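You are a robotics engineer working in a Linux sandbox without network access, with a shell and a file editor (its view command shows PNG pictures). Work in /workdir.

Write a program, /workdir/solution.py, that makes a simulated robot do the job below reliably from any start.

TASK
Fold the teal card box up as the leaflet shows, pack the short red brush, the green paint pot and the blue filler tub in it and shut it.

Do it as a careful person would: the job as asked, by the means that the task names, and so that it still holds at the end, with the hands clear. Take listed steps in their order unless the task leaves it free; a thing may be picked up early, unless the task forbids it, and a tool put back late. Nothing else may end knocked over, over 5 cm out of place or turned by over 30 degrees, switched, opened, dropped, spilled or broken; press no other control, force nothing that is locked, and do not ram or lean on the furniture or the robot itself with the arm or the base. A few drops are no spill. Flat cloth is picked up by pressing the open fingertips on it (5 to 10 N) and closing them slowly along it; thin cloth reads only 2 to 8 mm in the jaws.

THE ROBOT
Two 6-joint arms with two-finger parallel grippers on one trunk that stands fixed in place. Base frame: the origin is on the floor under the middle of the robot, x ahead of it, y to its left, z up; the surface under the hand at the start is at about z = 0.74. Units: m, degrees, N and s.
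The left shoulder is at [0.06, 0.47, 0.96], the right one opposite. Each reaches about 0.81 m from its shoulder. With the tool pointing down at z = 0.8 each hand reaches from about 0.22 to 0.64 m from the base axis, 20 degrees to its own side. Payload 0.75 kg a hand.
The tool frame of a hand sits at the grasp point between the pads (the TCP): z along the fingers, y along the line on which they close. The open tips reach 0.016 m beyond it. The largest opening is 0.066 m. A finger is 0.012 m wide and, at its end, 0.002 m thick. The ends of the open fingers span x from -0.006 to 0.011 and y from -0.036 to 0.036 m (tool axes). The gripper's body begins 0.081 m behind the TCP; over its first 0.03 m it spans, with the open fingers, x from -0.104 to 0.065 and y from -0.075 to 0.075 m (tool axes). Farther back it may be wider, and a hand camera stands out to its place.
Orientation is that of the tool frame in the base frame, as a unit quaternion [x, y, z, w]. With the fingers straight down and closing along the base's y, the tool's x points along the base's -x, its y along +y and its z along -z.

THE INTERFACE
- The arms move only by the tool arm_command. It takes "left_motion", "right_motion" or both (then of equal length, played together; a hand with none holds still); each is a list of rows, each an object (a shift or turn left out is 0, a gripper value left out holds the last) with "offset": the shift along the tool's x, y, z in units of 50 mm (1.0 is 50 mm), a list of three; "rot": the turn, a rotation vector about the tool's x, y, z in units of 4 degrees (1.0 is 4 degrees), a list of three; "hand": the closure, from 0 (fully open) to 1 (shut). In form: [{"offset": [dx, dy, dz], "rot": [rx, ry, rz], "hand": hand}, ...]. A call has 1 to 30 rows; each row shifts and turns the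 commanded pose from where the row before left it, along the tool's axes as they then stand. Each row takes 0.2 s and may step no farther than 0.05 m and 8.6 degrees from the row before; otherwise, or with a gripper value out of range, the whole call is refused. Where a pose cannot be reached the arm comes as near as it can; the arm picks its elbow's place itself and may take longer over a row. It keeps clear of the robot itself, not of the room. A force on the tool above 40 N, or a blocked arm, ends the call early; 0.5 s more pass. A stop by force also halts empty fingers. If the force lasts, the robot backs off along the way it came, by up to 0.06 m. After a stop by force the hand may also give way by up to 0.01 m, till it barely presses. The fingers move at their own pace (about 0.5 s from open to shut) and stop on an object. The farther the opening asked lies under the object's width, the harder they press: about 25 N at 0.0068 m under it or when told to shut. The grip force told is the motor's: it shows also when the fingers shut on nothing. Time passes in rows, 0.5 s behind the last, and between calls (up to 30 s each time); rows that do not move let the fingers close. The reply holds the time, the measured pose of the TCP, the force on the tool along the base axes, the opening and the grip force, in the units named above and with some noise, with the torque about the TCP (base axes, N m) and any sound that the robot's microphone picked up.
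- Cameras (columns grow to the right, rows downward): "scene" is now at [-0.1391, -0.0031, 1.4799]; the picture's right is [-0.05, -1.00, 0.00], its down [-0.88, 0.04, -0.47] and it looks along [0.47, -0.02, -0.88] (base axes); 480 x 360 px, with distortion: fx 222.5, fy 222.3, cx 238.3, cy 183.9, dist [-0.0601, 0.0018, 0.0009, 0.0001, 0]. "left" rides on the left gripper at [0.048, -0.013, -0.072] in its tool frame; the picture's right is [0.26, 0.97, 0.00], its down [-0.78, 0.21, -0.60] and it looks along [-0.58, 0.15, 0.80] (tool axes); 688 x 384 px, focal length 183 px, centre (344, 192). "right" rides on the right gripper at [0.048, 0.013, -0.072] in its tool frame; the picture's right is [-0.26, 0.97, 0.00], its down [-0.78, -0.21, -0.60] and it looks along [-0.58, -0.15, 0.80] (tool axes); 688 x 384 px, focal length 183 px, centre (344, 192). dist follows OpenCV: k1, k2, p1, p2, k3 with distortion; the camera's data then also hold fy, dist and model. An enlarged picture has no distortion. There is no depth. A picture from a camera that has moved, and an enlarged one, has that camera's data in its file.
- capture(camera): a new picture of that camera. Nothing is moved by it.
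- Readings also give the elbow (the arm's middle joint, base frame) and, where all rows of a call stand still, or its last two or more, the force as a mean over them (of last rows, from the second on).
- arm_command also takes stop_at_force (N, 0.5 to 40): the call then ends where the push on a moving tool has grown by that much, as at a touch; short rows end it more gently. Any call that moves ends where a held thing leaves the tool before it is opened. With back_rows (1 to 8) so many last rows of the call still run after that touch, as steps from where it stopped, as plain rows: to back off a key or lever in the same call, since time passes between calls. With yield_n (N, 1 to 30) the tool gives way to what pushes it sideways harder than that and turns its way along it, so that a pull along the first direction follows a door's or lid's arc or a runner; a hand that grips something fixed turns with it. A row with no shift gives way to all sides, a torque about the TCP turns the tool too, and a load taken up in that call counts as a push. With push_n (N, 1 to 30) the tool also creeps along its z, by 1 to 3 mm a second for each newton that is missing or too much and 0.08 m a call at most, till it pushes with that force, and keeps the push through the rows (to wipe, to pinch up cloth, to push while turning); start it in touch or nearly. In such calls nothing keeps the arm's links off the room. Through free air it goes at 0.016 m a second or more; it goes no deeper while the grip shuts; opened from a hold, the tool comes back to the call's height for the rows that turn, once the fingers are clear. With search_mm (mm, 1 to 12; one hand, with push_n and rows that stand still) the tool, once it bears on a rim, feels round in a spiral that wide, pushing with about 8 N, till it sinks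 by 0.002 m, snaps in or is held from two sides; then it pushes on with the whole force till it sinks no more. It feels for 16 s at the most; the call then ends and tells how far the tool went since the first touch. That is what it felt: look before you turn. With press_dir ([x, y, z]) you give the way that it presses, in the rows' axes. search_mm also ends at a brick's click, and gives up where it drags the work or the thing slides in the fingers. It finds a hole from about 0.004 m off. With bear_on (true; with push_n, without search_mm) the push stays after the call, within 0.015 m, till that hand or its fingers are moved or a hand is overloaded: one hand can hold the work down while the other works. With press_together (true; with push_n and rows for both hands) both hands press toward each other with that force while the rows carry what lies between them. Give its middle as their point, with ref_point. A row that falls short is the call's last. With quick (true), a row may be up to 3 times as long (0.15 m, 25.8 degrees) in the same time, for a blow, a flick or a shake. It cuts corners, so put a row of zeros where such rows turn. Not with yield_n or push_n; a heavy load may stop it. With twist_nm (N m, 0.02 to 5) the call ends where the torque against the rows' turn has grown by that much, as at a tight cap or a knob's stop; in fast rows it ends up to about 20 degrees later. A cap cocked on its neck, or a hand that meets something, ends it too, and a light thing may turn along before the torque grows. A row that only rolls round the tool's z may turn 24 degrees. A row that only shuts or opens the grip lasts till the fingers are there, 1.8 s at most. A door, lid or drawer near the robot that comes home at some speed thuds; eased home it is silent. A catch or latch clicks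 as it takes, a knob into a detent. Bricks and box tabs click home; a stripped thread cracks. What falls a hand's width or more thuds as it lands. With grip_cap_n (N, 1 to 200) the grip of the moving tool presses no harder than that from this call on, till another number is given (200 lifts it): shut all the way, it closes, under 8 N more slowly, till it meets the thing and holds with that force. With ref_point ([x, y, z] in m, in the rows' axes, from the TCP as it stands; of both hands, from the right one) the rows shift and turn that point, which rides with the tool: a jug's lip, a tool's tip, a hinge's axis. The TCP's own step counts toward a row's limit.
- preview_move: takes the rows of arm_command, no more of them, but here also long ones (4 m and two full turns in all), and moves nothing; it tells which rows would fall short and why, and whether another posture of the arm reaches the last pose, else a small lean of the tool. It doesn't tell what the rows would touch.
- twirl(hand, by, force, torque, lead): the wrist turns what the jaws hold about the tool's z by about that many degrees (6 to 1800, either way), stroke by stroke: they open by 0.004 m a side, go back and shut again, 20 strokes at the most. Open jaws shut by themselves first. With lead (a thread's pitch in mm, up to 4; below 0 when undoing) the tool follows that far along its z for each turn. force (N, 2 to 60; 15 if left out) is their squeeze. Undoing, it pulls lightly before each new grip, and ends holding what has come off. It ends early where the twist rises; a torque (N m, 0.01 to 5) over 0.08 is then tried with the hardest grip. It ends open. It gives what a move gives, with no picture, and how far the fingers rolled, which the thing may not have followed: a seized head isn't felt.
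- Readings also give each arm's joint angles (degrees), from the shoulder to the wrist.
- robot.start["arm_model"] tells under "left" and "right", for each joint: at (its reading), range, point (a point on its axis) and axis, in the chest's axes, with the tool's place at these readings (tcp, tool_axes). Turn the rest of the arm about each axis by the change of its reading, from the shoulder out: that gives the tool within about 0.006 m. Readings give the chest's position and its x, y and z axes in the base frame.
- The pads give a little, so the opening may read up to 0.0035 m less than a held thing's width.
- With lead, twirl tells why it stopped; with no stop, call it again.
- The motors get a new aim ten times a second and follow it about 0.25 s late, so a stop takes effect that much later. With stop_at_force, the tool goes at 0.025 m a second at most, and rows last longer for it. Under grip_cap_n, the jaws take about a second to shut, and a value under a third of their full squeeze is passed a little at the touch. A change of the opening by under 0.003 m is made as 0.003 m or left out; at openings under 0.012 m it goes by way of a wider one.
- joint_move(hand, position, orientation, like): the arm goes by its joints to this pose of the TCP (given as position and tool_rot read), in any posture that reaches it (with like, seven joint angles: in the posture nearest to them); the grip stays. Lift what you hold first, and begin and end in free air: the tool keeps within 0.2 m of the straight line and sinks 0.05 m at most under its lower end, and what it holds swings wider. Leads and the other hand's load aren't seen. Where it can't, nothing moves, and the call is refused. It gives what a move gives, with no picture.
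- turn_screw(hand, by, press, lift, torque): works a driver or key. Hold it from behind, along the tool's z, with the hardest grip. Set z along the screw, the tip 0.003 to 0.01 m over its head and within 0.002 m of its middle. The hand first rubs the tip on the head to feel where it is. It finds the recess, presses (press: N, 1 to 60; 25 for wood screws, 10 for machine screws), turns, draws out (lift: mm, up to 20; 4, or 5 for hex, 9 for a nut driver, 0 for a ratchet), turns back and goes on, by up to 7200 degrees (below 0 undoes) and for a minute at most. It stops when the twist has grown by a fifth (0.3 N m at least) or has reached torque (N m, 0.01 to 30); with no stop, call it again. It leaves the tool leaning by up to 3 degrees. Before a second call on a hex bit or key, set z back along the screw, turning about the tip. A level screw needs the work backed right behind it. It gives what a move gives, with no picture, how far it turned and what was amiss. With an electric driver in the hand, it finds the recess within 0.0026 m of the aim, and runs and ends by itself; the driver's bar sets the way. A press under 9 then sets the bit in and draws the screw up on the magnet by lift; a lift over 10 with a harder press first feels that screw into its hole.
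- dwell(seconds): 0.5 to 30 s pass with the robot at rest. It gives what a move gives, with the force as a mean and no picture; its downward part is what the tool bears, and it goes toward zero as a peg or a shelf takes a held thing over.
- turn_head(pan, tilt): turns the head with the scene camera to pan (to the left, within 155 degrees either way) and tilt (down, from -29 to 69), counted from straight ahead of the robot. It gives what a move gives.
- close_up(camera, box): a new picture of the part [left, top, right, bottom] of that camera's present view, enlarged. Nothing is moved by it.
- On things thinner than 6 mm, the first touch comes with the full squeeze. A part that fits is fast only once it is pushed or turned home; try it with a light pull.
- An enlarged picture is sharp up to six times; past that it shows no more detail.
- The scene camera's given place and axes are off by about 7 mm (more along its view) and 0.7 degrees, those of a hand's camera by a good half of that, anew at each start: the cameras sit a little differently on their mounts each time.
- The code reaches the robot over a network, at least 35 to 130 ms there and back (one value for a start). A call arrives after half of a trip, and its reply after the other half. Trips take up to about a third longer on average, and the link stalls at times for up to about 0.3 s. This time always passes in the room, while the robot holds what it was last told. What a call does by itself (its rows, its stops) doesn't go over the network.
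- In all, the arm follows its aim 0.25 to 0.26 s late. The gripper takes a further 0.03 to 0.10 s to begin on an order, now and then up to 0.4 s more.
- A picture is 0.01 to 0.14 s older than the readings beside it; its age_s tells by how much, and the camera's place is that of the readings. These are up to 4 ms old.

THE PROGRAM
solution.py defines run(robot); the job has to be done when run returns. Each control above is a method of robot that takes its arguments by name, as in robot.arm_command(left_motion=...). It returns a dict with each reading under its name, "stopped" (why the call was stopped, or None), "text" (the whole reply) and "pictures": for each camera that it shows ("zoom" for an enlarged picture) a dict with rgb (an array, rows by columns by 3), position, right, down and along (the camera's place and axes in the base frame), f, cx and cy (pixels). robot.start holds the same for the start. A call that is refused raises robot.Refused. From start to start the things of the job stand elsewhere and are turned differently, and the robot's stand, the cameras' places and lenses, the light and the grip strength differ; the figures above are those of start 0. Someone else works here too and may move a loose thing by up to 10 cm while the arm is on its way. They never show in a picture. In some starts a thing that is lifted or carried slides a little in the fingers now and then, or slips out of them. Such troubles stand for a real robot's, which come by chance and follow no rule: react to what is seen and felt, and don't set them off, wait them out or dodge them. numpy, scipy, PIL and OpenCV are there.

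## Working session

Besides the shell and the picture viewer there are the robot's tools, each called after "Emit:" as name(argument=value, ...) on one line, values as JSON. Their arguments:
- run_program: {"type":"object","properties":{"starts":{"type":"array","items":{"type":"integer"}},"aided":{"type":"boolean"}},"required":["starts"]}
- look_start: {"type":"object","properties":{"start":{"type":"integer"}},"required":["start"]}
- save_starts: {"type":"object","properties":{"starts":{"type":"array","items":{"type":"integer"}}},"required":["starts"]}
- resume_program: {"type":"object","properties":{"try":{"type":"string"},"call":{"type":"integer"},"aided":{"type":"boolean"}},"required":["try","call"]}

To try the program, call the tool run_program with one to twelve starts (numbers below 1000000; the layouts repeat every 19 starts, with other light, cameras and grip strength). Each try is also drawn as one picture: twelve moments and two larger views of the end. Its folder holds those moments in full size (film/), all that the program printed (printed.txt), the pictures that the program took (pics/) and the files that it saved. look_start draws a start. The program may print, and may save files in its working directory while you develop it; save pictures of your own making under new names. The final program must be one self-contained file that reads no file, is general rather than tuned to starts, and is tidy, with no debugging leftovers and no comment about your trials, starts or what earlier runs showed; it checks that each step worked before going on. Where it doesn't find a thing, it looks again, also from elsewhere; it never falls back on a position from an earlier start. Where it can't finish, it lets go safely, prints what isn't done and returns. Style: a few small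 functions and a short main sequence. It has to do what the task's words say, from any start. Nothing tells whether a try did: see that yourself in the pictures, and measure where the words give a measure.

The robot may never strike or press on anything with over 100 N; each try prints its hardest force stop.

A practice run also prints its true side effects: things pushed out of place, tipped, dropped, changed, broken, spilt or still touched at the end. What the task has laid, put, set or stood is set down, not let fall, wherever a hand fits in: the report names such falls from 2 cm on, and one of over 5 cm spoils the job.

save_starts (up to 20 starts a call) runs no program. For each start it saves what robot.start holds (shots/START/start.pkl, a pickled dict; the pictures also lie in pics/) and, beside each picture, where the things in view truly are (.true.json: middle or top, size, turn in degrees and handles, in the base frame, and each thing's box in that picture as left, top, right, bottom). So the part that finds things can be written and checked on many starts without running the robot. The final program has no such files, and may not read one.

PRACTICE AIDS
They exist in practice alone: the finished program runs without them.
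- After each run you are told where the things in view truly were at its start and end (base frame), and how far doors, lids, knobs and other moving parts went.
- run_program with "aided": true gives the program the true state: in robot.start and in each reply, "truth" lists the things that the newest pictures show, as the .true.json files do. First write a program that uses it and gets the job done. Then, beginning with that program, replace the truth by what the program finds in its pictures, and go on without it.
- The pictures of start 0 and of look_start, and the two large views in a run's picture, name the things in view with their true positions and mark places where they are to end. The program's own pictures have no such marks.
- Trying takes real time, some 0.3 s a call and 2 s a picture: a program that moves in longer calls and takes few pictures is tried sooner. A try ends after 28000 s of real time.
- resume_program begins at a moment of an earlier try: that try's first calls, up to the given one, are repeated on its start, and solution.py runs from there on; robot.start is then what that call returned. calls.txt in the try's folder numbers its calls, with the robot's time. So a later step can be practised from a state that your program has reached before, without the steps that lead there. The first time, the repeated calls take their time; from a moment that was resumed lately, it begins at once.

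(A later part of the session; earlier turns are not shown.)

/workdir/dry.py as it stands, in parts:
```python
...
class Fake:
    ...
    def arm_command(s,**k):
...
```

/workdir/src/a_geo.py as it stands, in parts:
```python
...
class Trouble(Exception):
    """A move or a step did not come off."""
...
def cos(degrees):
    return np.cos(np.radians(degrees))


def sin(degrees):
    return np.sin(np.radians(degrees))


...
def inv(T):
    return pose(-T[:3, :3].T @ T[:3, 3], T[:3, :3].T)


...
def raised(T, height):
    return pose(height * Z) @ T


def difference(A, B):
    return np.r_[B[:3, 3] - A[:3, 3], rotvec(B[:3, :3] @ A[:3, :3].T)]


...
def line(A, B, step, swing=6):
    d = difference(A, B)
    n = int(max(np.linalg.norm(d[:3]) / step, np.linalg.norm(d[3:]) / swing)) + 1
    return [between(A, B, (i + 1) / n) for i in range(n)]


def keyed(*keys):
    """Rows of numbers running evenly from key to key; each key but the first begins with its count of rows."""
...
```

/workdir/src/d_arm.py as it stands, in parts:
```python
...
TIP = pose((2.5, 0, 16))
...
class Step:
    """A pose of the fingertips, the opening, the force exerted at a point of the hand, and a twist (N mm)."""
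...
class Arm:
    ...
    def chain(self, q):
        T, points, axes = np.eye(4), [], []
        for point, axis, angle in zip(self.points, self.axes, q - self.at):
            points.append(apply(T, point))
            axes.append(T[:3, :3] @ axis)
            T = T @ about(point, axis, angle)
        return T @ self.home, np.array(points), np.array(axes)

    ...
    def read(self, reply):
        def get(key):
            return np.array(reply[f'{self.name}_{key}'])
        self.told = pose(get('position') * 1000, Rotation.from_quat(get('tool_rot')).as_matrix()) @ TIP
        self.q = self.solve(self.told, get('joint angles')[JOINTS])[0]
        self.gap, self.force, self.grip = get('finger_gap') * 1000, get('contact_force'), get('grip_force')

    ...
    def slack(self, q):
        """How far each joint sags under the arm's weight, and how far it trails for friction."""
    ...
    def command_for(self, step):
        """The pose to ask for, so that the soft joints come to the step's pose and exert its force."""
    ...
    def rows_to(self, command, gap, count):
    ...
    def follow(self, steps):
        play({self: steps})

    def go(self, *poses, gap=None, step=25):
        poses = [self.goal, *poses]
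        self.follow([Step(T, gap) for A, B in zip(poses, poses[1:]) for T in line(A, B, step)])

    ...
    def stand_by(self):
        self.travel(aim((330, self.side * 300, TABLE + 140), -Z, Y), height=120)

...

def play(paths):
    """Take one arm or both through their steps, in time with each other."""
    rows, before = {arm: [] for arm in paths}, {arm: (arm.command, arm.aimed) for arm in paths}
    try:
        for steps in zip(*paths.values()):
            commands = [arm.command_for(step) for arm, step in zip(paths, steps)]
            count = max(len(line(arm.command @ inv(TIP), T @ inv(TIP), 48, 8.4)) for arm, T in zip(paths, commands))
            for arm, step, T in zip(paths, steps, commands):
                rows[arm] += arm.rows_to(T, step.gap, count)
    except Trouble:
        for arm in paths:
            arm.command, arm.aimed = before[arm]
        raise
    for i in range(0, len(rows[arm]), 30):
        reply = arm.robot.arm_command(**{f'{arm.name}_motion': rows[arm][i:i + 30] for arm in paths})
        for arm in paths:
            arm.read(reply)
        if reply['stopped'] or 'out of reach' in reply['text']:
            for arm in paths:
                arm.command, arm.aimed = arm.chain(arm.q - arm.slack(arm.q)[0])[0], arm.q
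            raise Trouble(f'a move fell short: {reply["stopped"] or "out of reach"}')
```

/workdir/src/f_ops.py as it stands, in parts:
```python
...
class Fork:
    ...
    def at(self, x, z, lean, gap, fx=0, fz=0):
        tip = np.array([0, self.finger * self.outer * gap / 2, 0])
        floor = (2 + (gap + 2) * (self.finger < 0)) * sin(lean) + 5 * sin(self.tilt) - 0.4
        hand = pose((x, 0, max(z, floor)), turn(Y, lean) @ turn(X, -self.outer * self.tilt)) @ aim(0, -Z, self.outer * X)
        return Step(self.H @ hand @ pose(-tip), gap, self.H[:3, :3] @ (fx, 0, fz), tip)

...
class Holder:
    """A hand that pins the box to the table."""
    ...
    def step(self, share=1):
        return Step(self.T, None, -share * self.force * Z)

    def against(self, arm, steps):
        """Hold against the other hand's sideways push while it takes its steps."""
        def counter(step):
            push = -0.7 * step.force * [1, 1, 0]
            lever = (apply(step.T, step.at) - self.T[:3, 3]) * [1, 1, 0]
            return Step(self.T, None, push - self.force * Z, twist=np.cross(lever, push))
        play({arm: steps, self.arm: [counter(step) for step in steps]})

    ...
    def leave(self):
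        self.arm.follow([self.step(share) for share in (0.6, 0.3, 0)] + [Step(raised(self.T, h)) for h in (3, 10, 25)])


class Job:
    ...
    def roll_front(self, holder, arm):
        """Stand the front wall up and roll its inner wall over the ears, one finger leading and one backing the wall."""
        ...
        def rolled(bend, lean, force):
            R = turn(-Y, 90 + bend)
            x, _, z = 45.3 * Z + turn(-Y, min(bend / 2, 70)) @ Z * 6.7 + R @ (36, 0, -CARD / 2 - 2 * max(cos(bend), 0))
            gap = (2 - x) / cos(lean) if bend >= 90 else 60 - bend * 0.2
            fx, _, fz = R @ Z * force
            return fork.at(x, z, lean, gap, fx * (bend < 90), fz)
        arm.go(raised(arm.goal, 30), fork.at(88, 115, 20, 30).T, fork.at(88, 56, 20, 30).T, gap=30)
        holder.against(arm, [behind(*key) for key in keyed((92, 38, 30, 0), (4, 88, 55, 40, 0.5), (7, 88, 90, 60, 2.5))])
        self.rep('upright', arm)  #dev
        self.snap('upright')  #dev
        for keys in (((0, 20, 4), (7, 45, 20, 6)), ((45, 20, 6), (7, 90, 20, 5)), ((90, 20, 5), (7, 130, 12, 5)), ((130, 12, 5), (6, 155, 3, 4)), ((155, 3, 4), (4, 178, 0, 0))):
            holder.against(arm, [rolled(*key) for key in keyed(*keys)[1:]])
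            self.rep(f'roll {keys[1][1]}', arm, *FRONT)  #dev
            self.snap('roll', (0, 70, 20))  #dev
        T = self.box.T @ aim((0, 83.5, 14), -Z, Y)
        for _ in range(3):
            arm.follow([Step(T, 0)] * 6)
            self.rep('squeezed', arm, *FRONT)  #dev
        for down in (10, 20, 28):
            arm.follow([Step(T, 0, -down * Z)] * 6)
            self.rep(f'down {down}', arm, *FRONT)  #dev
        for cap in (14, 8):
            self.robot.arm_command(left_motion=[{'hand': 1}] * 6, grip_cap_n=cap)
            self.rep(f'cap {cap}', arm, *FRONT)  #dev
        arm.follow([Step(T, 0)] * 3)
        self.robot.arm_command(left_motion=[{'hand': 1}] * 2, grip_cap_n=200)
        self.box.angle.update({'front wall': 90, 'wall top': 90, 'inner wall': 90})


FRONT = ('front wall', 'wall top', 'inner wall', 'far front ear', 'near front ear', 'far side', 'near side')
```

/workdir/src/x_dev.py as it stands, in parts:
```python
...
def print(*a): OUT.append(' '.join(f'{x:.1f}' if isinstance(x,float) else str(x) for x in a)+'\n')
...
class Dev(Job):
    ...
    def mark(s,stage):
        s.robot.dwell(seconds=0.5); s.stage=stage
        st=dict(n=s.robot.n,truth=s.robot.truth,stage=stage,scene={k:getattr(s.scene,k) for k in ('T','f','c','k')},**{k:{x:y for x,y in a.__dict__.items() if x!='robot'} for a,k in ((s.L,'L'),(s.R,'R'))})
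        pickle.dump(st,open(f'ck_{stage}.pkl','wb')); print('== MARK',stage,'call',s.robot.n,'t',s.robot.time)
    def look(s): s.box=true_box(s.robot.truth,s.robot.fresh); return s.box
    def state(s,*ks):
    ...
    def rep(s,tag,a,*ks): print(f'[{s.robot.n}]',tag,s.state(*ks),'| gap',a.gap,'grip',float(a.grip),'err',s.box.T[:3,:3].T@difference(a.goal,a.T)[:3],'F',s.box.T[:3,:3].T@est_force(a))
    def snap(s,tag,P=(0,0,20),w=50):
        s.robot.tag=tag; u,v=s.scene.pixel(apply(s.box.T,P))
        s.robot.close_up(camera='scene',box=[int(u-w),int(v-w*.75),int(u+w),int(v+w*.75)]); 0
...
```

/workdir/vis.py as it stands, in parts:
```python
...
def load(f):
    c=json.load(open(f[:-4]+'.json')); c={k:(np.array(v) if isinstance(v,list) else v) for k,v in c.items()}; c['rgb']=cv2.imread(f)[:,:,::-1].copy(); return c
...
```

Emit:
resume_program(try="024_start0", call=109, aided=true)

```text
start 0: the program ran to its end; ended at 364 s after 46 calls; force stops 0; side effects: kit box is still touched; kit box front is still touched; kit box inner is still touched; picture: runs/029_start0/film.png
truly, at the start (base frame, m): teal card box middle [0.324, -0.05, 0.741], turned -160.0 degrees; short red brush middle [0.38, 0.311, 0.748], turned -38.0 degrees; teal card box inside top [0.325, -0.051, 0.743], turned -160.0 degrees; green paint pot middle [0.413, 0.16, 0.757], turned 0.0 degrees; blue filler tub middle [0.491, 0.271, 0.754], turned 42.0 degrees; teal card box left front ear middle [0.388, 0.093, 0.742], turned to -0.0 degrees (shut 90.0, open 0.0); teal card box inner wall middle [0.269, 0.101, 0.742], turned to -0.0 degrees (shut 90.0, open 0.0); teal card box wall top middle [0.278, 0.077, 0.742], turned to -0.0 degrees (shut 90.0, open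 0.0); teal card box right side middle [0.222, -0.087, 0.741], turned to 0.0 degrees (shut 90.0, open 0.0); leaflet middle [0.644, 0.089, 0.873], turned -90.0 degrees; teal card box front wall middle [0.287, 0.053, 0.742], turned to 0.0 degrees (shut 90.0, open 0.0); teal card box back wall middle [0.362, -0.152, 0.741], turned to 0.0 degrees (shut 90.0, open 0.0); teal card box right front ear middle [0.183, 0.018, 0.742], turned to 0.0 degrees (shut 90.0, open 0.0); teal card box right back ear middle [0.259, -0.189, 0.741], turned to 0.0 degrees (shut 90.0, open 0.0); teal card box left side middle [0.427, -0.012, 0.741], turned to 0.0 degrees (shut 90.0, open 0.0); teal card box left back ear middle [0.464, -0.114, 0.742], turned to 0.0 degrees (shut 90.0, open 0.0)
truly, at the end (base frame, m): teal card box middle [0.356, -0.025, 0.741], turned 179.0 degrees; short red brush middle [0.38, 0.311, 0.748], turned -38.0 degrees; teal card box inside top [0.356, -0.027, 0.743], turned 179.0 degrees; green paint pot middle [0.289, 0.228, 0.757], turned 0.0 degrees; blue filler tub middle [0.491, 0.271, 0.754], turned 42.0 degrees; teal card box inner wall middle [0.357, 0.043, 0.766], turned to 52.6 degrees (shut 90.0, open 0.0); teal card box front wall middle [0.357, 0.061, 0.764], turned to 90.4 degrees (shut 90.0, open 0.0); teal card box wall top middle [0.357, 0.057, 0.786], turned to 97.7 degrees (shut 90.0, open 0.0); teal card box back wall middle [0.353, -0.134, 0.742], turned to 0.2 degrees (shut 90.0, open 0.0); teal card box left front ear middle [0.415, 0.057, 0.764], turned to 89.9 degrees (shut 90.0, open 0.0); teal card box left back ear middle [0.457, -0.13, 0.764], turned to -41.4 degrees (shut 90.0, open 0.0); teal card box left side middle [0.442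, -0.027, 0.764], turned to 90.2 degrees (shut 90.0, open 0.0); teal card box right back ear middle [0.251, -0.126, 0.764], turned to -39.7 degrees (shut 90.0, open 0.0); teal card box right side middle [0.269, -0.023, 0.764], turned to 90.0 degrees (shut 90.0, open 0.0); teal card box lid middle [0.351, -0.238, 0.742], turned to -0.2 degrees (shut 90.0, open 0.0); teal card box left lid wing middle [0.451, -0.243, 0.742], turned to 0.2 degrees (shut 90.0, open 0.0)
truly, parts that move: teal card box left front ear turns from 90 (shut) to 0 (open) degrees: -0 at the start, -41.3 to 149 on the way, 89.9 at the end; teal card box inner wall turns from 90 (shut) to 0 (open) degrees: -0 at the start, -0 to 52.6 on the way, 52.6 at the end; teal card box wall top turns from 90 (shut) to 0 (open) degrees: -0 at the start, -0 to 98.1 on the way, 97.7 at the end; teal card box right side turns from 90 (shut) to 0 (open) degrees: 0 at the start, 0 to 90.7 on the way, 90 at the end; teal card box front wall turns from 90 (shut) to 0 (open) degrees: 0 at the start, 0 to 90.6 on the way, 90.4 at the end; teal card box back wall turns from 90 (shut) to 0 (open) degrees: 0 at the start, -0.1 to 0.7 on the way, 0.2 at the end; teal card box right front ear turns from 90 (shut) to 0 (open) degrees: 0 at the start, -39.8 to 151.1 on the way, 89.9 at the end; teal card box right back ear turns from 90 (shut) to 0 (open) degrees: 0 at the start, -39.8 to 0 on the way, -39.7 at the end
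```

```bash
cd /workdir && ./o | cut -c1-200 | tail -n +10
```

```text
[129] gripped box [354.2 -23.4   0.1] [ 0.1  0.  -0.4] nS=89 | gap 2.0 grip 24.9 err [-0.6 -1.  -0.2] F [-0.8 -0.9  3.1]
[131] tipped box [354.6 -22.1  17.2] [ 0.3  8.1 -0.5] fS=88 fF=88 fB=-41 nS=91 nF=89 nB=-40 | gap 2.0 grip 24.7 err [-1.8 -0.2 -0.4] F [-1.2 -3.5  2.7]
[134] under box [355.2 -24.3   0.9] [ 0.1 -0.2 -1.1] F=4 T=1 fS=88 fF=88 fB=-41 nS=90 nF=89 nB=-40 | gap 61.7 grip 0.0 err [ 0.2 -0.3  0.3] F [0.  0.3 5. ]
[136] let go box [355.4 -24.7   1. ] [ 0.5  0.  -1.2] F=3 T=1 fS=88 fF=88 fB=-41 nS=90 nF=89 nB=-40 | gap 61.7 grip 0.0 err [ 0.2 -0.3  0.3] F [0.  0.3 5. ]
[138] pinned box [355.8 -25.1  -0.1] [ 0.1  0.  -1.2] F=4 T=2 I=1 fS=88 fF=88 fB=-41 nS=90 nF=89 nB=-40 | gap 61.7 grip 0.0 err [ 0.2 -0.3  0.3] F [0.  0.3 5. ]
[139] stand box [355.8 -25.1   0.7] [ 0.5  0.  -1.2] F=15 T=8 I=7 fS=88 fF=88 fB=-41 nS=90 nF=89 nB=-40 | gap 62.1 grip 1.0 err [ 1.3 -0.4  1.2] F [ 0.7 -4.   1.6]
[140] stand box [355.7 -25.1   0. ] [ 0.   0.  -1.2] F=40 T=9 I=8 fS=88 fF=88 fB=-41 nS=90 nF=89 nB=-40 | gap 62.1 grip 0.8 err [ 0.7  1.  -0.8] F [ 0.8 -3.1  2.5]
[141] stand box [355.9 -25.1  -0. ] [-0.   0.  -1.3] F=85 T=7 I=6 fS=88 fF=89 fB=-41 nS=90 nF=89 nB=-40 | gap 61.9 grip 1.1 err [ 0.1 -0.9  4.6] F [-0.6 -1.7 -0.8]
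[143] held box [355.7 -25.2  -0.1] [-0.   0.  -1.2] F=86 T=6 I=5 fS=88 fF=89 fB=-41 nS=90 nF=89 nB=-40 | gap 61.9 grip 1.1 err [ 0.1 -0.9  4.6] F [-0.6 -1.7 -0.8]
[144] rest box [355.6 -25.3   0. ] [-0.   0.  -1.2] F=46 T=1 I=1 fS=88 fF=88 fB=-41 nS=90 nF=89 nB=-40 | gap 61.7 grip 0.0 err [0.1 0.4 1. ] F [ 2.1 -3.1 -0.6]
[144] broken box [355.6 -25.3   0. ] [-0.   0.  -1.2] F=46 T=1 I=1 fS=88 fF=88 fB=-41 nS=90 nF=89 nB=-40 | gap 61.7 grip 0.0 err [0.1 0.4 1. ] F [ 2.1 -3.1 -0.6]
== MARK front call 145 t 349.7
[147] upright box [355.5 -25.3  -0.1] [-0.  -0.  -1.2] F=88 T=4 I=3 fS=88 fF=89 fB=-41 nS=90 nF=90 nB=-40 | gap 59.6 grip 0.1 err [-0.  -1.   0.9] F [ 0.9 -3.9  1.1]
[149] roll 45 box [355.5 -25.3  -0. ] [-0.   0.  -1.2] F=91 T=31 I=13 fS=88 fF=90 nS=90 nF=90 | gap 52.6 grip 0.0 err [-1.   0.7 -1.7] F [ 0.5 -4.3 -5.2]
[151] roll 90 box [355.5 -25.3  -0.1] [-0.   0.  -1.2] F=90 T=79 I=12 fS=89 fF=90 nS=90 nF=90 | gap 45.7 grip 1.3 err [-0.9  1.5 -3.4] F [-3.7  5.4  3.9]
[153] roll 130 box [355.5 -25.4  -0.1] [-0.1 -0.  -1.2] F=90 T=98 I=26 fS=90 fF=90 nS=90 nF=90 | gap 38.0 grip 1.3 err [-0.7 -0.3  1.1] F [-0.1  0.5 -3.4]
STOPPED 155 stopped in row 6 (left hand): the held thing left the tool; the commanded pose is now the measured one
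TEXT 155 stopped in row 6 (left hand): the held thing left the tool; the commanded pose is now the measured one
(d)
         ~~~~~~~~~~^^^
  File "solution.py", line 777, in experiment
    d.roll_front(h,L); L.follow([Step(L.goal,30)]*4); d.rep('open',L); L.follow([Step(L.goal,60)]*3); L.go(raised(L.goal,50)); h.leave(); R.stand_by(); d.snap('end'); d.mark('rolled')
    ~~~~~~~~~~~~^^^^^
  File "solution.py", line 662, in roll_front
    holder.against(arm, [rolled(*key) for key in keyed(*keys)[1:]])
    ~~~~~~~~~~~~~~^^^^^^^^^^^^^^^^^^^^^^^^^^^^^^^^^^^^^^^^^^^^^^^^^
  File "solution.py", line 502, in against
    play({arm: steps, self.arm: [counter(step) for step in steps]})
    ~~~~^^^^^^^^^^^^^^^^^^^^^^^^^^^^^^^^^^^^^^^^^^^^^^^^^^^^^^^^^^^
  File "solution.py", line 455, in play
    raise Trouble(f'a move fell short: {reply["stopped"] or "out of reach"}')
<run_path>.Trouble: a move fell short: stopped in row 6 (left hand): the held thing left the tool; the commanded pose is now the measured one
```

```bash
cd /workdir && ./v last 3 0.8 upright roll && ls runs/029_start0/film | head -20; python3 - <<'E'
import pickle
st,log=pickle.load(open('runs/029_start0/log.pkl','rb'))
for n,f,k,d in log[-4:]:
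    if f=='arm_command': print(n,d['text'][:900]); print([round((1-r['hand'])*66,1) for r in k['left_motion']])
for t in st['truth']: print(t)
E
```

```text
runs/029_start0 6
00_262s.png
01_280s.png
02_280s.png
03_296s.png
04_296s.png
05_312s.png
06_312s.png
07_329s.png
08_329s.png
09_349s.png
10_349s.png
11_364s.png
153 time_s: 361.0
left_position: [0.3555, 0.0435, 0.7763]
left_tool_rot: [0.064, 0.993, -0.096, 0.023]
left_contact_force: [-5.3, 9.5, 7.2]
left_moment: [-0.16, 0.04, -0.04]
left_finger_gap: 0.038
left_grip_force: 1.3
left_joint angles: [53.3, 40.8, 0.0, 85.1, 7.4, 44.3, 41.1]
left_elbow: [0.204, 0.2769, 1.148]
right_position: [0.3608, -0.0947, 0.7633]
right_tool_rot: [-0.666, 0.703, 0.164, 0.187]
right_contact_force: [-2.5, -0.8, 18.4]
right_moment: [0.04, 0.09, -0.25]
right_finger_gap: 0.04
right_grip_force: 0.0
right_joint angles: [43.7, 34.3, 0.0, 107.4, 50.8, 24.0, -87.8]
right_elbow: [0.218, -0.3189, 1.1741]
left joints allow a turn about the tool's z of: [210.0, -130.0]
right joints allow a turn about the tool's z of: [260.0, -80.0]
chest position: [-0.0005, 0.0002, 0.96]
chest axes: [[1.0, 0.0, 0.0003], [0.0, 1.0, -0.0001], [-0.0003, 0.0001, 1.0]]
head pan, tilt: [-0.1, 58.1]
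[45.4, 44.9, 44.0, 42.8, 41.3, 39.5, 37.4]
155 time_s: 363.5
left_position: [0.357, 0.0464, 0.7712]
left_tool_rot: [0.062, 0.998, -0.018, 0.025]
left_contact_force: [4.7, -7.2, 2.2]
left_moment: [0.19, 0.13, -0.01]
left_finger_gap: 0.025
left_grip_force: 3.5
left_joint angles: [55.3, 44.5, 0.0, 78.2, -1.1, 53.9, 48.8]
left_elbow: [0.204, 0.2619, 1.1321]
right_position: [0.3607, -0.095, 0.7639]
right_tool_rot: [-0.667, 0.702, 0.165, 0.188]
right_contact_force: [1.0, -0.9, 4.0]
right_moment: [-0.16, 0.07, 0.02]
right_finger_gap: 0.0401
right_grip_force: 0.1
right_joint angles: [43.7, 34.3, 0.0, 107.4, 51.0, 24.1, -88.1]
right_elbow: [0.218, -0.3189, 1.1741]
left joints allow a turn about the tool's z of: [220.0, -120.0]
right joints allow a turn about the tool's z of: [260.0, -80.0]
chest position: [-0.0004, 0.0001, 0.96]
chest axes: [[1.0, 0.0, 0.0002], [0.0, 1.0, 0.0], [-0.0002, 0.0, 1.0]]
head pan, tilt: [-0.1, 58.1]
stopped in row 
[35.6, 33.7, 31.6, 29.4, 27.1, 24.8]
{'name': 'teal card box', 'centre': [0.355, -0.024, 0.742], 'size': [0.173, 0.173, 0.003], 'yaw': 179.0, 'tilt': 0, 'foot_top_z': [0.74, 0.743]}
{'name': 'short red brush', 'centre': [0.38, 0.311, 0.748], 'size': [0.119, 0.024, 0.017], 'yaw': -38.0, 'tilt': 0, 'foot_top_z': [0.74, 0.757]}
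{'name': 'teal card box inside', 'top': [0.355, -0.026, 0.743], 'size': [0.146, 0.136], 'yaw': 179.0}
{'name': 'green paint pot', 'centre': [0.289, 0.228, 0.757], 'size': [0.042, 0.042, 0.034], 'yaw': 0.0, 'tilt': 0, 'foot_top_z': [0.74, 0.774]}
{'name': 'blue filler tub', 'centre': [0.491, 0.271, 0.754], 'size': [0.05, 0.05, 0.028], 'yaw': 42.0, 'tilt': 0, 'foot_top_z': [0.74, 0.768]}
{'name': 'teal card box right side', 'centre': [0.269, -0.023, 0.764], 'moves': 'turns', 'axis': [0.01, 1.0, 0.0], 'pivot': [0.269, -0.023, 0.742], 'now': 90.1, 'shut_open': [90.0, 0.0]}
{'name': 'teal card box right front ear', 'centre': [0.252, 0.082, 0.764], 'handles': [[0.237, 0.099, 0.76]], 'moves': 'turns', 'axis': [0.0, 0.0, -1.0], 'pivot': [0.27, 0.06, 0.765], 'now': -39.8, 'shut_open': [90.0, 0.0]}
{'name': 'teal card box right back ear', 'centre': [0.252, -0.126, 0.764], 'handles': [[0.239, -0.14, 0.76]], 'moves': 'turns', 'axis': [0.0, 0.0, 1.0], 'pivot': [0.268, -0.106, 0.765], 'now': -39.8, 'shut_open': [90.0, 0.0]}
{'name': 'teal card box front wall', 'centre': [0.356, 0.085, 0.742], 'moves': 'turns', 'axis': [1.0, -0.01, 0.0], 'pivot': [0.356, 0.063, 0.741], 'now': 0.1, 'shut_open': [90.0, 0.0]}
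{'name': 'teal card box back wall', 'centre': [0.354, -0.133, 0.742], 'moves': 'turns', 'axis': [-1.0, 0.01, 0.0], 'pivot': [0.354, -0.111, 0.742], 'now': -0.0, 'shut_open': [90.0, 0.0]}
{'name': 'teal card box wall top', 'centre': [0.357, 0.111, 0.742], 'moves': 'turns', 'axis': [1.0, -0.01, 0.0], 'pivot': [0.357, 0.108, 0.742], 'now': 0.0, 'shut_open': [90.0, 0.0]}
{'name': 'teal card box left side', 'centre': [0.442, -0.025, 0.764], 'moves': 'turns', 'axis': [-0.01, -1.0, 0.0], 'pivot': [0.442, -0.025, 0.742], 'now': 89.9, 'shut_open': [90.0, 0.0]}
{'name': 'teal card box inner wall', 'centre': [0.357, 0.137, 0.742], 'handles': [[0.357, 0.151, 0.742]], 'moves': 'turns', 'axis': [1.0, -0.01, 0.0], 'pivot': [0.357, 0.114, 0.742], 'now': -0.0, 'shut_open': [90.0, 0.0]}
{'name': 'teal card box left back ear', 'centre': [0.458, -0.127, 0.764], 'handles': [[0.47, -0.142, 0.755]], 'moves': 'turns', 'axis': [0.0, 0.0, -1.0], 'pivot': [0.441, -0.108, 0.765], 'now': -41.5, 'shut_open': [90.0, 0.0]}
{'name': 'teal card box left front ear', 'centre': [0.462, 0.08, 0.764], 'handles': [[0.477, 0.096, 0.755]], 'moves': 'turns', 'axis': [0.0, 0.0, 1.0], 'pivot': [0.443, 0.058, 0.765], 'now': -41.3, 'shut_open': [90.0, 0.0]}
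{'name': 'teal card box right lid wing', 'centre': [0.254, -0.239, 0.742], 'handles': [[0.242, -0.249, 0.742]], 'moves': 'turns', 'axis': [0.01, 1.0, 0.0], 'pivot': [0.271, -0.237, 0.741], 'now': 0.2, 'shut_open': [90.0, 0.0]}
```

View /workdir/pics/m.png

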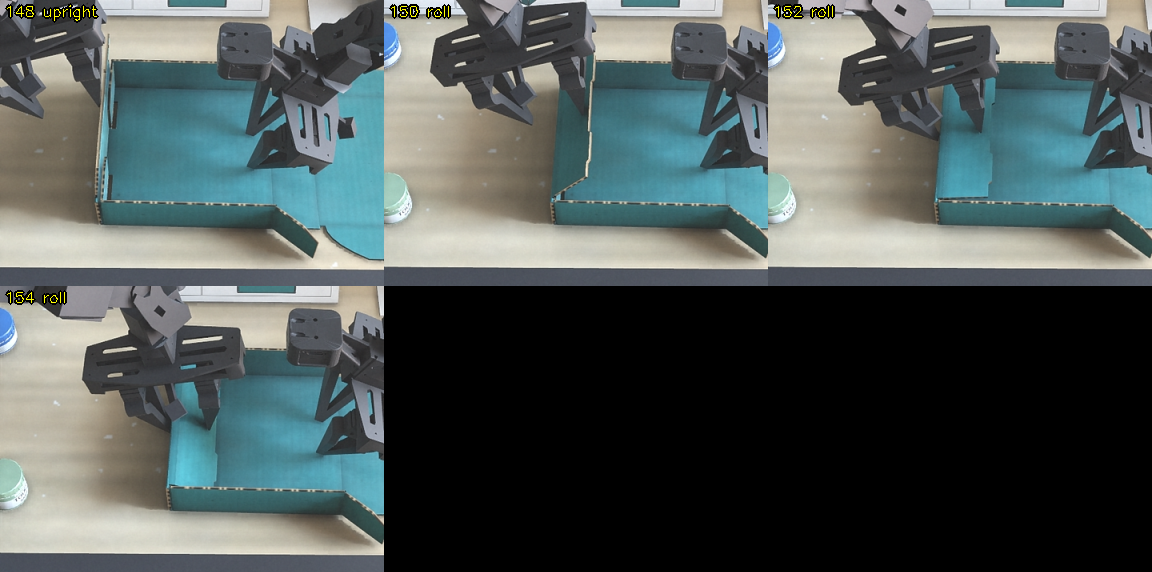

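View /workdir/runs/029_start0/film.png

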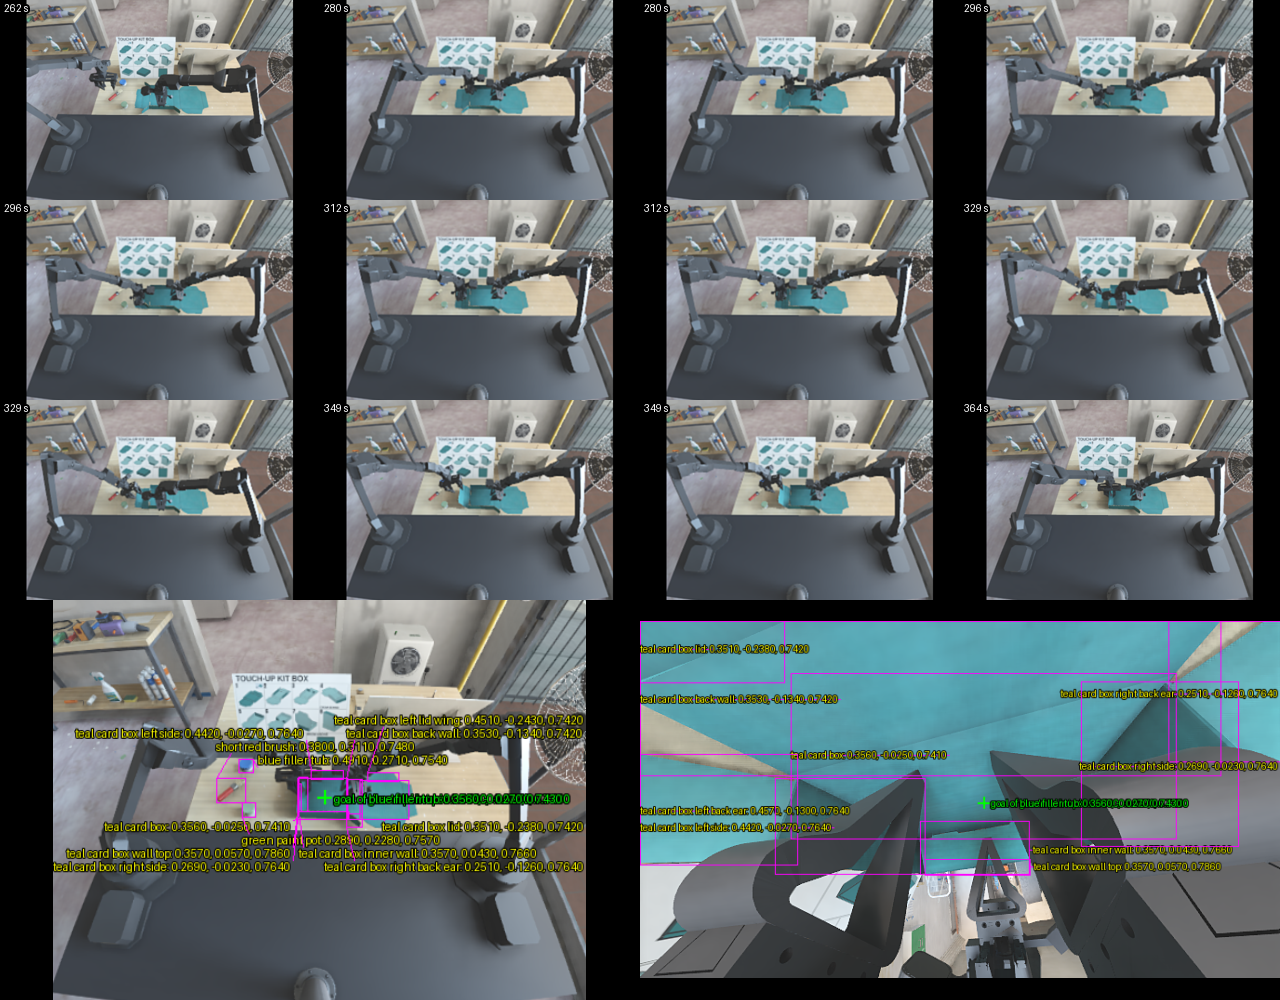

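```bash
cd /workdir && python3 - <<'E'
import pickle,glob
seen=0
for f in sorted(glob.glob('runs/*/log.pkl')):
    try: st,log=pickle.load(open(f,'rb'))
    except Exception as e: continue
    if not isinstance(log,list): continue
    for l in log:
        try: n,fn,k,d=l
        except: continue
        t=d.get('text','')
        if fn=='preview_move' and seen<3: seen+=1; print(f,n,'PREVIEW',t[:500],{a:b for a,b in d.items() if a not in('text','truth')})
        if d.get('stopped') or 'out of reach' in t and fn!='preview_move': print(f,n,fn,d.get('stopped'),'|',[x for x in t.split('\n') if 'reach' in x])
E
cat runs/029_start0/calls.txt | tail -5
```

```text
runs/008_start1/log.pkl 3 PREVIEW every row is in reach {'stopped': None, 'every row is in reach': '', 'pictures': {}}
runs/008_start1/log.pkl 4 PREVIEW left hand would fall short: row 2 (row 2: the arm is stretched; short by 0.409 m and 0.0 degrees; no clear posture reaches the last pose from here) {'stopped': None, 'left hand would fall short': 'row 2 (row 2: the arm is stretched; short by 0.409 m and 0.0 degrees; no clear posture reaches the last pose from here)', 'pictures': {}}
runs/008_start15/log.pkl 3 PREVIEW every row is in reach {'stopped': None, 'every row is in reach': '', 'pictures': {}}
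runs/009_start0/log.pkl 34 arm_command stopped in row 2 (right hand): the force on the tool passed its limit at 44 N (the readings are from after the stop); the commanded pose is now the measured one | []
runs/009_start0/log.pkl 37 arm_command stopped in row 3 (right hand): the force on the tool passed its limit at 40 N (the readings are from after the stop); the commanded pose is now the measured one | []
runs/012_start0/log.pkl 100 arm_command stopped in row 8 (left hand): the force on the tool passed its limit at 41 N (the readings are from after the stop); the commanded pose is now the measured one | []
runs/017_start0/log.pkl 42 arm_command None | ["left hand out of reach, approached as far as the arm can: row 8 (row 8: the arm would meet the robot's body; short by 0.009 m and 1.0 degrees)"]
runs/020_start0/log.pkl 120 arm_command None | ["left hand out of reach, approached as far as the arm can: row 8 (row 8: the arm would meet the robot's body; short by 0.026 m and 1.0 degrees)"]
runs/021_start0/log.pkl 122 arm_command None | ["left hand out of reach, approached as far as the arm can: row 10 (row 10: the arm would meet the robot's body; short by 0.014 m and 0.0 degrees)"]
runs/024_start0/log.pkl 119 arm_command None | ["left hand out of reach, approached as far as the arm can: row 9 (row 9: the arm would meet the robot's body; short by 0.011 m and 0.0 degrees)"]
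runs/025_start0/log.pkl 132 arm_command stopped in row 13 (left hand): the force on the tool passed its limit at 51 N (the readings are from after the stop); the commanded pose is now the measured one | []
runs/027_start0/log.pkl 142 arm_command stopped in row 3 (left hand): the force on the tool passed its limit at 40 N (the readings are from after the stop); the commanded pose is now the measured one | []
runs/029_start0/log.pkl 155 arm_command stopped in row 6 (left hand): the held thing left the tool; the commanded pose is now the measured one | []
151 358.9 s arm_command
152 359.0 s close_up
153 361.0 s arm_command
154 361.0 s close_up
155 363.5 s arm_command
```

```bash
cd /workdir && python3 - <<'E'
s=open('src/d_arm.py').read()
a=s.index("def play(paths):")
s=s[:a]+'''def play(paths):
    """Take one arm or both through their steps, in time with each other."""
    arms, before = list(paths), [arm.aimed for arm in paths]
    try:
        plan = [[(arm.command_for(step), step.gap) for arm, step in zip(arms, steps)] for steps in zip(*paths.values())]
    except Trouble:
        for arm, q in zip(arms, before):
            arm.aimed = q
        raise
    while plan:
        rows, done = [], []
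        for i, targets in enumerate(plan):
            count = max(len(line(arm.command @ inv(TIP), T @ inv(TIP), 48, 8.4)) for arm, (T, _) in zip(arms, targets))
            if rows and len(rows) + count > 30:
                break
            rows += zip(*(arm.rows_to(T, gap, count) for arm, (T, gap) in zip(arms, targets)))
            done += [i + 1] * count
        reply = arms[0].robot.arm_command(**{f'{arm.name}_motion': list(part) for arm, part in zip(arms, zip(*rows))})
        stop = reply['stopped'] or ''
        for arm in arms:
            arm.read(reply)
            if stop or 'out of reach' in reply['text']:
                arm.command, arm.adrift = arm.told, True
        if 'left the tool' in stop:
            plan = plan[done[int(stop.split()[3]) - 1] - 1:]
        elif stop or 'out of reach' in reply['text']:
            for arm in arms:
                arm.aimed = arm.q
            raise Trouble(f'a move fell short: {stop or "out of reach"}')
        else:
            plan = plan[done[-1]:]


'''
open('src/d_arm.py','w').write(s)
s=open('src/x_dev.py').read()
s=s.replace("    def look(s):","    def held(s,arm,force): h=Holder(arm,arm.goal,0); h.force=force; return h\n    def look(s):")
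open('src/x_dev.py','w').write(s)
s=open('src/f_ops.py').read()
s=s.replace("((130, 12, 5), (6, 155, 3, 4)), ((155, 3, 4), (4, 178, 0, 0))):","((130, 12, 5), (5, 150, 5, 4)), ((150, 5, 4), (2, 158, 3, 3)), ((158, 3, 3), (2, 166, 1, 2)), ((166, 1, 2), (3, 178, 0, 0))):")
s=s.replace("            self.snap('roll', (0, 70, 20))  #dev\n","")
open('src/f_ops.py','w').write(s)
E
cat > exp/f10.py <<'E'
def experiment(d):
    L,R=d.L,d.R
    h=d.held(R,20)
    d.roll_front(h,L); d.snap('sq',(0,70,20)); L.follow([Step(L.goal,30)]*4); d.rep('open',L); L.follow([Step(L.goal,60)]*3); L.go(raised(L.goal,50)); h.leave(); d.rep('free',L); d.rep('free',R); R.stand_by(); d.snap('end'); d.mark('rolled')
E
./mk f10 029 front
```

```text
029_start0 call 145
```

Emit:
resume_program(try="029_start0", call=145, aided=true)

```text
start 0: the program ran to its end; ended at 396 s after 29 calls; force stops 0; side effects: none; picture: runs/030_start0/film.png
truly, at the start (base frame, m): teal card box middle [0.324, -0.05, 0.741], turned -160.0 degrees; short red brush middle [0.38, 0.311, 0.748], turned -38.0 degrees; teal card box inside top [0.325, -0.051, 0.743], turned -160.0 degrees; green paint pot middle [0.413, 0.16, 0.757], turned 0.0 degrees; blue filler tub middle [0.491, 0.271, 0.754], turned 42.0 degrees; teal card box left front ear middle [0.388, 0.093, 0.742], turned to -0.0 degrees (shut 90.0, open 0.0); teal card box inner wall middle [0.269, 0.101, 0.742], turned to -0.0 degrees (shut 90.0, open 0.0); teal card box wall top middle [0.278, 0.077, 0.742], turned to -0.0 degrees (shut 90.0, open 0.0); teal card box right side middle [0.222, -0.087, 0.741], turned to 0.0 degrees (shut 90.0, open 0.0); leaflet middle [0.644, 0.089, 0.873], turned -90.0 degrees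; teal card box front wall middle [0.287, 0.053, 0.742], turned to 0.0 degrees (shut 90.0, open 0.0); teal card box back wall middle [0.362, -0.152, 0.741], turned to 0.0 degrees (shut 90.0, open 0.0); teal card box right front ear middle [0.183, 0.018, 0.742], turned to 0.0 degrees (shut 90.0, open 0.0); teal card box right back ear middle [0.259, -0.189, 0.741], turned to 0.0 degrees (shut 90.0, open 0.0); teal card box left side middle [0.427, -0.012, 0.741], turned to 0.0 degrees (shut 90.0, open 0.0); teal card box left back ear middle [0.464, -0.114, 0.742], turned to 0.0 degrees (shut 90.0, open 0.0)
truly, at the end (base frame, m): teal card box middle [0.356, -0.024, 0.741], turned 179.0 degrees; short red brush middle [0.38, 0.311, 0.748], turned -38.0 degrees; teal card box inside top [0.356, -0.026, 0.743], turned 179.0 degrees; green paint pot middle [0.289, 0.228, 0.757], turned 0.0 degrees; blue filler tub middle [0.491, 0.271, 0.754], turned 42.0 degrees; teal card box inner wall middle [0.358, 0.069, 0.794], turned to 41.9 degrees (shut 90.0, open 0.0); teal card box wall top middle [0.358, 0.089, 0.78], turned to 56.1 degrees (shut 90.0, open 0.0); teal card box front wall middle [0.358, 0.077, 0.759], turned to 51.5 degrees (shut 90.0, open 0.0); teal card box left front ear middle [0.415, 0.059, 0.764], turned to 88.0 degrees (shut 90.0, open 0.0); teal card box right front ear middle [0.299, 0.061, 0.764], turned to 88.9 degrees (shut 90.0, open 0.0); teal card box left side middle [0.442, -0.026, 0.764], turned to 90.1 degrees (shut 90.0, open 0.0); teal card box right side middle [0.269, -0.023, 0.764], turned to 90.0 degrees (shut 90.0, open 0.0); teal card box lid flap middle [0.351, -0.337, 0.742], turned to 0.1 degrees (shut 90.0, open 0.0);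 teal card box lid middle [0.352, -0.237, 0.742], turned to -0.1 degrees (shut 90.0, open 0.0); teal card box right lid wing middle [0.253, -0.239, 0.742], turned to 0.2 degrees (shut 90.0, open 0.0); teal card box left lid wing middle [0.452, -0.242, 0.742], turned to 0.2 degrees (shut 90.0, open 0.0)
truly, parts that move: teal card box left front ear turns from 90 (shut) to 0 (open) degrees: -0 at the start, -41.3 to 149 on the way, 88 at the end; teal card box inner wall turns from 90 (shut) to 0 (open) degrees: -0 at the start, -0 to 80.1 on the way, 41.9 at the end; teal card box wall top turns from 90 (shut) to 0 (open) degrees: -0 at the start, -0 to 97.9 on the way, 56.1 at the end; teal card box right side turns from 90 (shut) to 0 (open) degrees: 0 at the start, 0 to 90.7 on the way, 90 at the end; teal card box front wall turns from 90 (shut) to 0 (open) degrees: 0 at the start, 0 to 90.6 on the way, 51.5 at the end; teal card box back wall turns from 90 (shut) to 0 (open) degrees: 0 at the start, -0.1 to 1.9 on the way, 0.1 at the end; teal card box right front ear turns from 90 (shut) to 0 (open) degrees: 0 at the start, -39.8 to 151.1 on the way, 88.9 at the end; teal card box right back ear turns from 90 (shut) to 0 (open) degrees: 0 at the start, -39.8 to 0 on the way, -39.7 at the end
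```

```bash
cd /workdir && ./o | cut -c1-200
```

```text
[147] upright box [355.5 -25.3  -0.1] [-0.  -0.  -1.2] F=88 T=4 I=3 fS=88 fF=89 fB=-41 nS=90 nF=90 nB=-40 | gap 59.6 grip 0.2 err [-0.1 -1.   0.8] F [ 0.7 -3.6  1.5]
[149] roll 45 box [355.5 -25.3  -0. ] [-0.   0.  -1.2] F=91 T=31 I=13 fS=88 fF=90 nS=90 nF=90 | gap 52.6 grip 0.1 err [-0.9  1.1 -1.3] F [-1.  -2.4 -3.2]
[150] roll 90 box [355.5 -25.3  -0.1] [-0.   0.  -1.2] F=90 T=78 I=12 fS=89 fF=90 nS=90 nF=90 | gap 45.9 grip 0.9 err [-0.6  1.3 -2.9] F [-0.5  0.9 -3.7]
[151] roll 130 box [355.5 -25.3  -0.1] [-0.1 -0.  -1.2] F=90 T=98 I=28 fS=90 fF=90 nS=90 nF=90 | gap 36.5 grip 3.7 err [-0.6  0.5  1.2] F [ 0.9 -1.6 -4.7]
[152] roll 150 box [355.5 -25.4  -0.1] [-0.1 -0.  -1.2] F=90 T=98 I=47 fS=90 fF=90 nS=90 nF=90 | gap 27.7 grip 2.5 err [-0.5 -0.3  2.7] F [-0.9  1.7  0.1]
STOPPED 153 stopped in row 2 (left hand): the held thing left the tool; the commanded pose is now the measured one
TEXT 153 stopped in row 2 (left hand): the held thing left the tool; the commanded pose is now the measured one
[154] roll 158 box [355.7 -25.3   0. ] [-0.  -0.  -1.2] F=90 T=98 I=56 fS=90 fF=90 nS=90 nF=90 | gap 23.6 grip 3.1 err [-0.4 -0.6  2.8] F [ 2.2 -3.3 -7. ]
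[155] roll 166 box [355.9 -25.5   1.7] [ 1.   0.  -1.3] F=89 T=97 I=60 fS=90 fF=90 nS=90 nF=90 | gap 20.7 grip 9.8 err [ 0.1 -2.   7. ] F [ 1.8 -1.8 -5.8]
[156] roll 178 box [356.1 -25.5   2.1] [ 1.4 -0.  -1.3] F=89 T=97 I=62 fS=90 fF=90 nS=90 nF=90 | gap 20.0 grip 22.8 err [-0.  -5.3  9.3] F [ 1.   0.1 -5.4]
[157] squeezed box [356.2 -25.4   2.5] [ 1.6 -0.  -1.3] F=89 T=95 I=64 fS=90 fF=90 nS=90 nF=90 | gap 19.6 grip 22.5 err [ 0.3 -5.8  8.8] F [ 1.1 -0.5 -7.1]
[158] squeezed box [356.2 -25.4   2.5] [ 1.7 -0.  -1.3] F=89 T=94 I=65 fS=90 fF=90 nS=90 nF=90 | gap 19.4 grip 22.0 err [ 0.3 -5.7  9. ] F [ 0.5  0.6 -5.3]
[159] squeezed box [356.2 -25.4   2.6] [ 1.9 -0.  -1.3] F=89 T=93 I=66 fS=90 fF=90 nS=90 nF=90 | gap 19.3 grip 21.0 err [ 0.3 -5.7  9.3] F [ 0.7  0.3 -5.7]
[160] down 10 box [356.2 -25.4   2.6] [ 1.7 -0.  -1.3] F=89 T=93 I=67 fS=90 fF=90 nS=90 nF=90 | gap 19.3 grip 21.4 err [ 0.3 -5.5  9.1] F [  0.5   0.5 -14.9]
[161] down 20 box [355.4 -24.9   0.3] [ 0.1  0.  -1. ] F=89 T=92 I=68 fS=90 fF=90 nS=90 nF=90 | gap 19.1 grip 20.9 err [-1.  -4.3  5.3] F [ -1.4   3.3 -18.1]
[162] down 28 box [355.3 -24.8  -0.1] [-0.1  0.  -1. ] F=89 T=92 I=69 fS=90 fF=90 nS=90 nF=90 | gap 19.1 grip 20.8 err [-1.2 -4.1  4.8] F [ -1.9   3.9 -24.5]
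[163] cap 14 box [355.3 -24.8  -0.1] [-0.1 -0.  -0.9] F=89 T=91 I=70 fS=90 fF=90 nS=90 nF=90 | gap 19.1 grip 20.8 err [-1.2 -4.1  4.8] F [ -1.9   3.9 -24.5]
[164] cap 8 box [355.3 -24.8  -0. ] [-0.  -0.  -0.9] F=89 T=91 I=70 fS=90 fF=90 nS=90 nF=90 | gap 19.1 grip 20.8 err [-1.2 -4.1  4.8] F [ -1.9   3.9 -24.5]
[168] open box [355.3 -24.8  -0. ] [-0.1  0.  -1. ] F=87 T=81 I=66 fS=90 fF=89 fB=-41 nS=90 nF=89 nB=-40 | gap 30.1 grip 0.8 err [-0.7 -4.8 10.9] F [ 0.8 -0.6 -6.4]
[171] free box [355.8 -24.3   0. ] [-0.1  0.  -1. ] F=52 T=56 I=42 fS=90 fF=88 fB=-41 nS=90 nF=89 nB=-40 | gap 60.1 grip 0.0 err [ 0.2 -5.1 11.2] F [-0.9  1.7 -4.5]
[171] free box [355.8 -24.3   0. ] [-0.1  0.  -1. ] F=52 T=56 I=42 fS=90 fF=88 fB=-41 nS=90 nF=89 nB=-40 | gap 40.0 grip 0.0 err [4.6 2.2 7.6] F [-1.1  0.   2.1]
== MARK rolled call 174 t 395.5
```

```bash
cd /workdir && grep -E "roll|squeez|open" runs/023_start0/out.txt | cut -c1-200; python3 - <<'E'
import pickle,numpy as np,solution as S
st,log=pickle.load(open('runs/030_start0/log.pkl','rb'))
ck=pickle.load(open('runs/029_start0/ck_front.pkl','rb'))
for k in 'LR':
    a=S.Arm.__new__(S.Arm); a.__dict__.update(ck[k])
    for n,f,kk,d in log:
        if n in (152,153):
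            a.read(d); print(k,n,S.difference(a.told,a.chain(a.q-a.slack(a.q)[0])[0]),a.told[:3,3],a.gap,a.grip)
E
```

```text
[140] roll 45 box [350.9 -24.1  -0.1] [-0.1  0.  -0.7] F=93 T=24 I=13 fS=80 fF=108 fB=-11 nS=80 nF=108 nB=-10 | gap 52.6 grip 0.0 err [-2.  -0.8  1.8] F [  4.4  -9.4 -16.7]
[142] roll 90 box [350.9 -24.   -0.1] [-0.   0.1 -0.7] F=92 T=51 I=33 fS=82 fF=106 fB=-11 nS=82 nF=106 nB=-10 | gap 42.8 grip 0.1 err [-2.2 -0.1  1.6] F [  4.4  -5.6 -14.8]
[144] roll 130 box [351.1 -24.2  -0.2] [-0.  -0.  -0.8] F=92 T=37 I=65 fS=83 fF=102 fB=-11 nS=83 nF=102 nB=-10 | gap 36.4 grip 6.0 err [-1.7 -3.2 16.2] F [  9.4 -12.5 -27.3]
[146] roll 160 box [351.1 -24.4  -0.1] [ 0.  -0.  -0.8] F=91 T=52 I=100 fS=86 fF=92 fB=-11 nS=86 nF=92 nB=-10 | gap 22.0 grip 3.4 err [ 0.8 -1.9  7.3] F [  5.   -6.1 -14.3]
[148] roll 178 box [351.2 -24.6  -0.1] [-0.1 -0.  -0.8] F=90 T=57 I=116 fS=88 fF=90 fB=-11 nS=88 nF=90 nB=-10 | gap 12.2 grip 4.5 err [ 1.  -1.6  7.5] F [  3.3  -4.5 -10.1]
[150] squeezed box [351.2 -24.6  -0.1] [-0.1 -0.  -0.7] F=91 T=58 I=121 fS=88 fF=90 fB=-11 nS=88 nF=90 nB=-10 | gap 8.1 grip 25.1 err [1.2 0.1 7.1] F [  4.6  -6.9 -12.7]
[151] open box [351.2 -24.7  -0.1] [-0.1 -0.  -0.7] F=88 T=48 I=108 fS=88 fF=90 fB=-11 nS=88 nF=89 nB=-10 | gap 30.2 grip 0.2 err [ 0.5 -2.2  4.3] F [  2.8  -4.1 -10. ]
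== MARK rolled call 157 t 352.5
L 152 [ 4.3 -6.1 13.9 -1.5 -1.   0. ] [355.   44.9 756.2] 27.7 2.5
L 153 [ 4.2 -6.1 13.9 -1.5 -1.  -0. ] [355.4  46.9 754.7] 23.400000000000002 3.7
R 152 [ 5.3  5.  11.5  1.1 -1.1 -0.1] [361.2 -89.4 748.2] 40.0 0.1
R 153 [ 5.3  4.9 11.5  1.1 -1.1 -0.1] [361.4 -89.4 748.8] 40.099999999999994 0.1
```

```bash
cd /workdir && python3 - <<'E'
s=open('src/d_arm.py').read()
s=s.replace("arm.command, arm.adrift = arm.told, True","arm.command, arm.adrift = arm.chain(arm.q - 0.85 * arm.slack(arm.q)[0])[0], True")
open('src/d_arm.py','w').write(s)
s=open('src/f_ops.py').read()
a=s.index("        for keys in (((0, 20, 4)"); b=s.index("        self.box.angle.update({'front wall': 90")
s=s[:a]+'''        holder.against(arm, [rolled(*key) for key in keyed((0, 20, 4), (7, 45, 20, 6), (7, 90, 20, 5), (7, 135, 6, 5))[1:]])
        self.rep('roll 135', arm, *FRONT)  #dev

        def closing(x, z, lean, down=0, shut=False):
            gap = (1.6 - x) * cos(lean) - (47 - z) * sin(lean)
            step = fork.at(x, z, lean, gap, 0, -down)
            step.gap = 0 if shut else gap
            return step
        for keys in (((-35, 17, 6), (5, -28, 5, -9)), ((-28, 5, -9), (3, -21, 5, -6)), ((-21, 5, -6), (3, -14, 5, -3)), ((-14, 5, -3), (3, -7, 5, 0))):
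            holder.against(arm, [closing(*key) for key in keyed(*keys)[1:]])
            self.rep(f'closing {keys[1][1]}', arm, *FRONT)  #dev
        for _ in range(2):
            arm.follow([closing(-7, 5, 0, 0, True)] * 6)
            self.rep('squeezed', arm, *FRONT)  #dev
        for cap in (18, 12, 8, 5):
            arm.read(self.robot.arm_command(left_motion=[{'hand': 1}] * 8, grip_cap_n=cap))
            self.rep(f'cap {cap}', arm, *FRONT)  #dev
        arm.follow([closing(-7, z, 0, 0, True) for z in (8, 12, 16, 20)])
        self.rep('raised', arm, *FRONT)  #dev
        arm.follow([closing(-7, z, 0, 8, True) for z in (16, 12, 8, 5, 5)])
        self.rep('lowered', arm, *FRONT)  #dev
        self.robot.arm_command(left_motion=[{'hand': 1}] * 2, grip_cap_n=200)
'''+s[b:]
open('src/f_ops.py','w').write(s)
E
./mk f10 029 front
```

```text
029_start0 call 145
```

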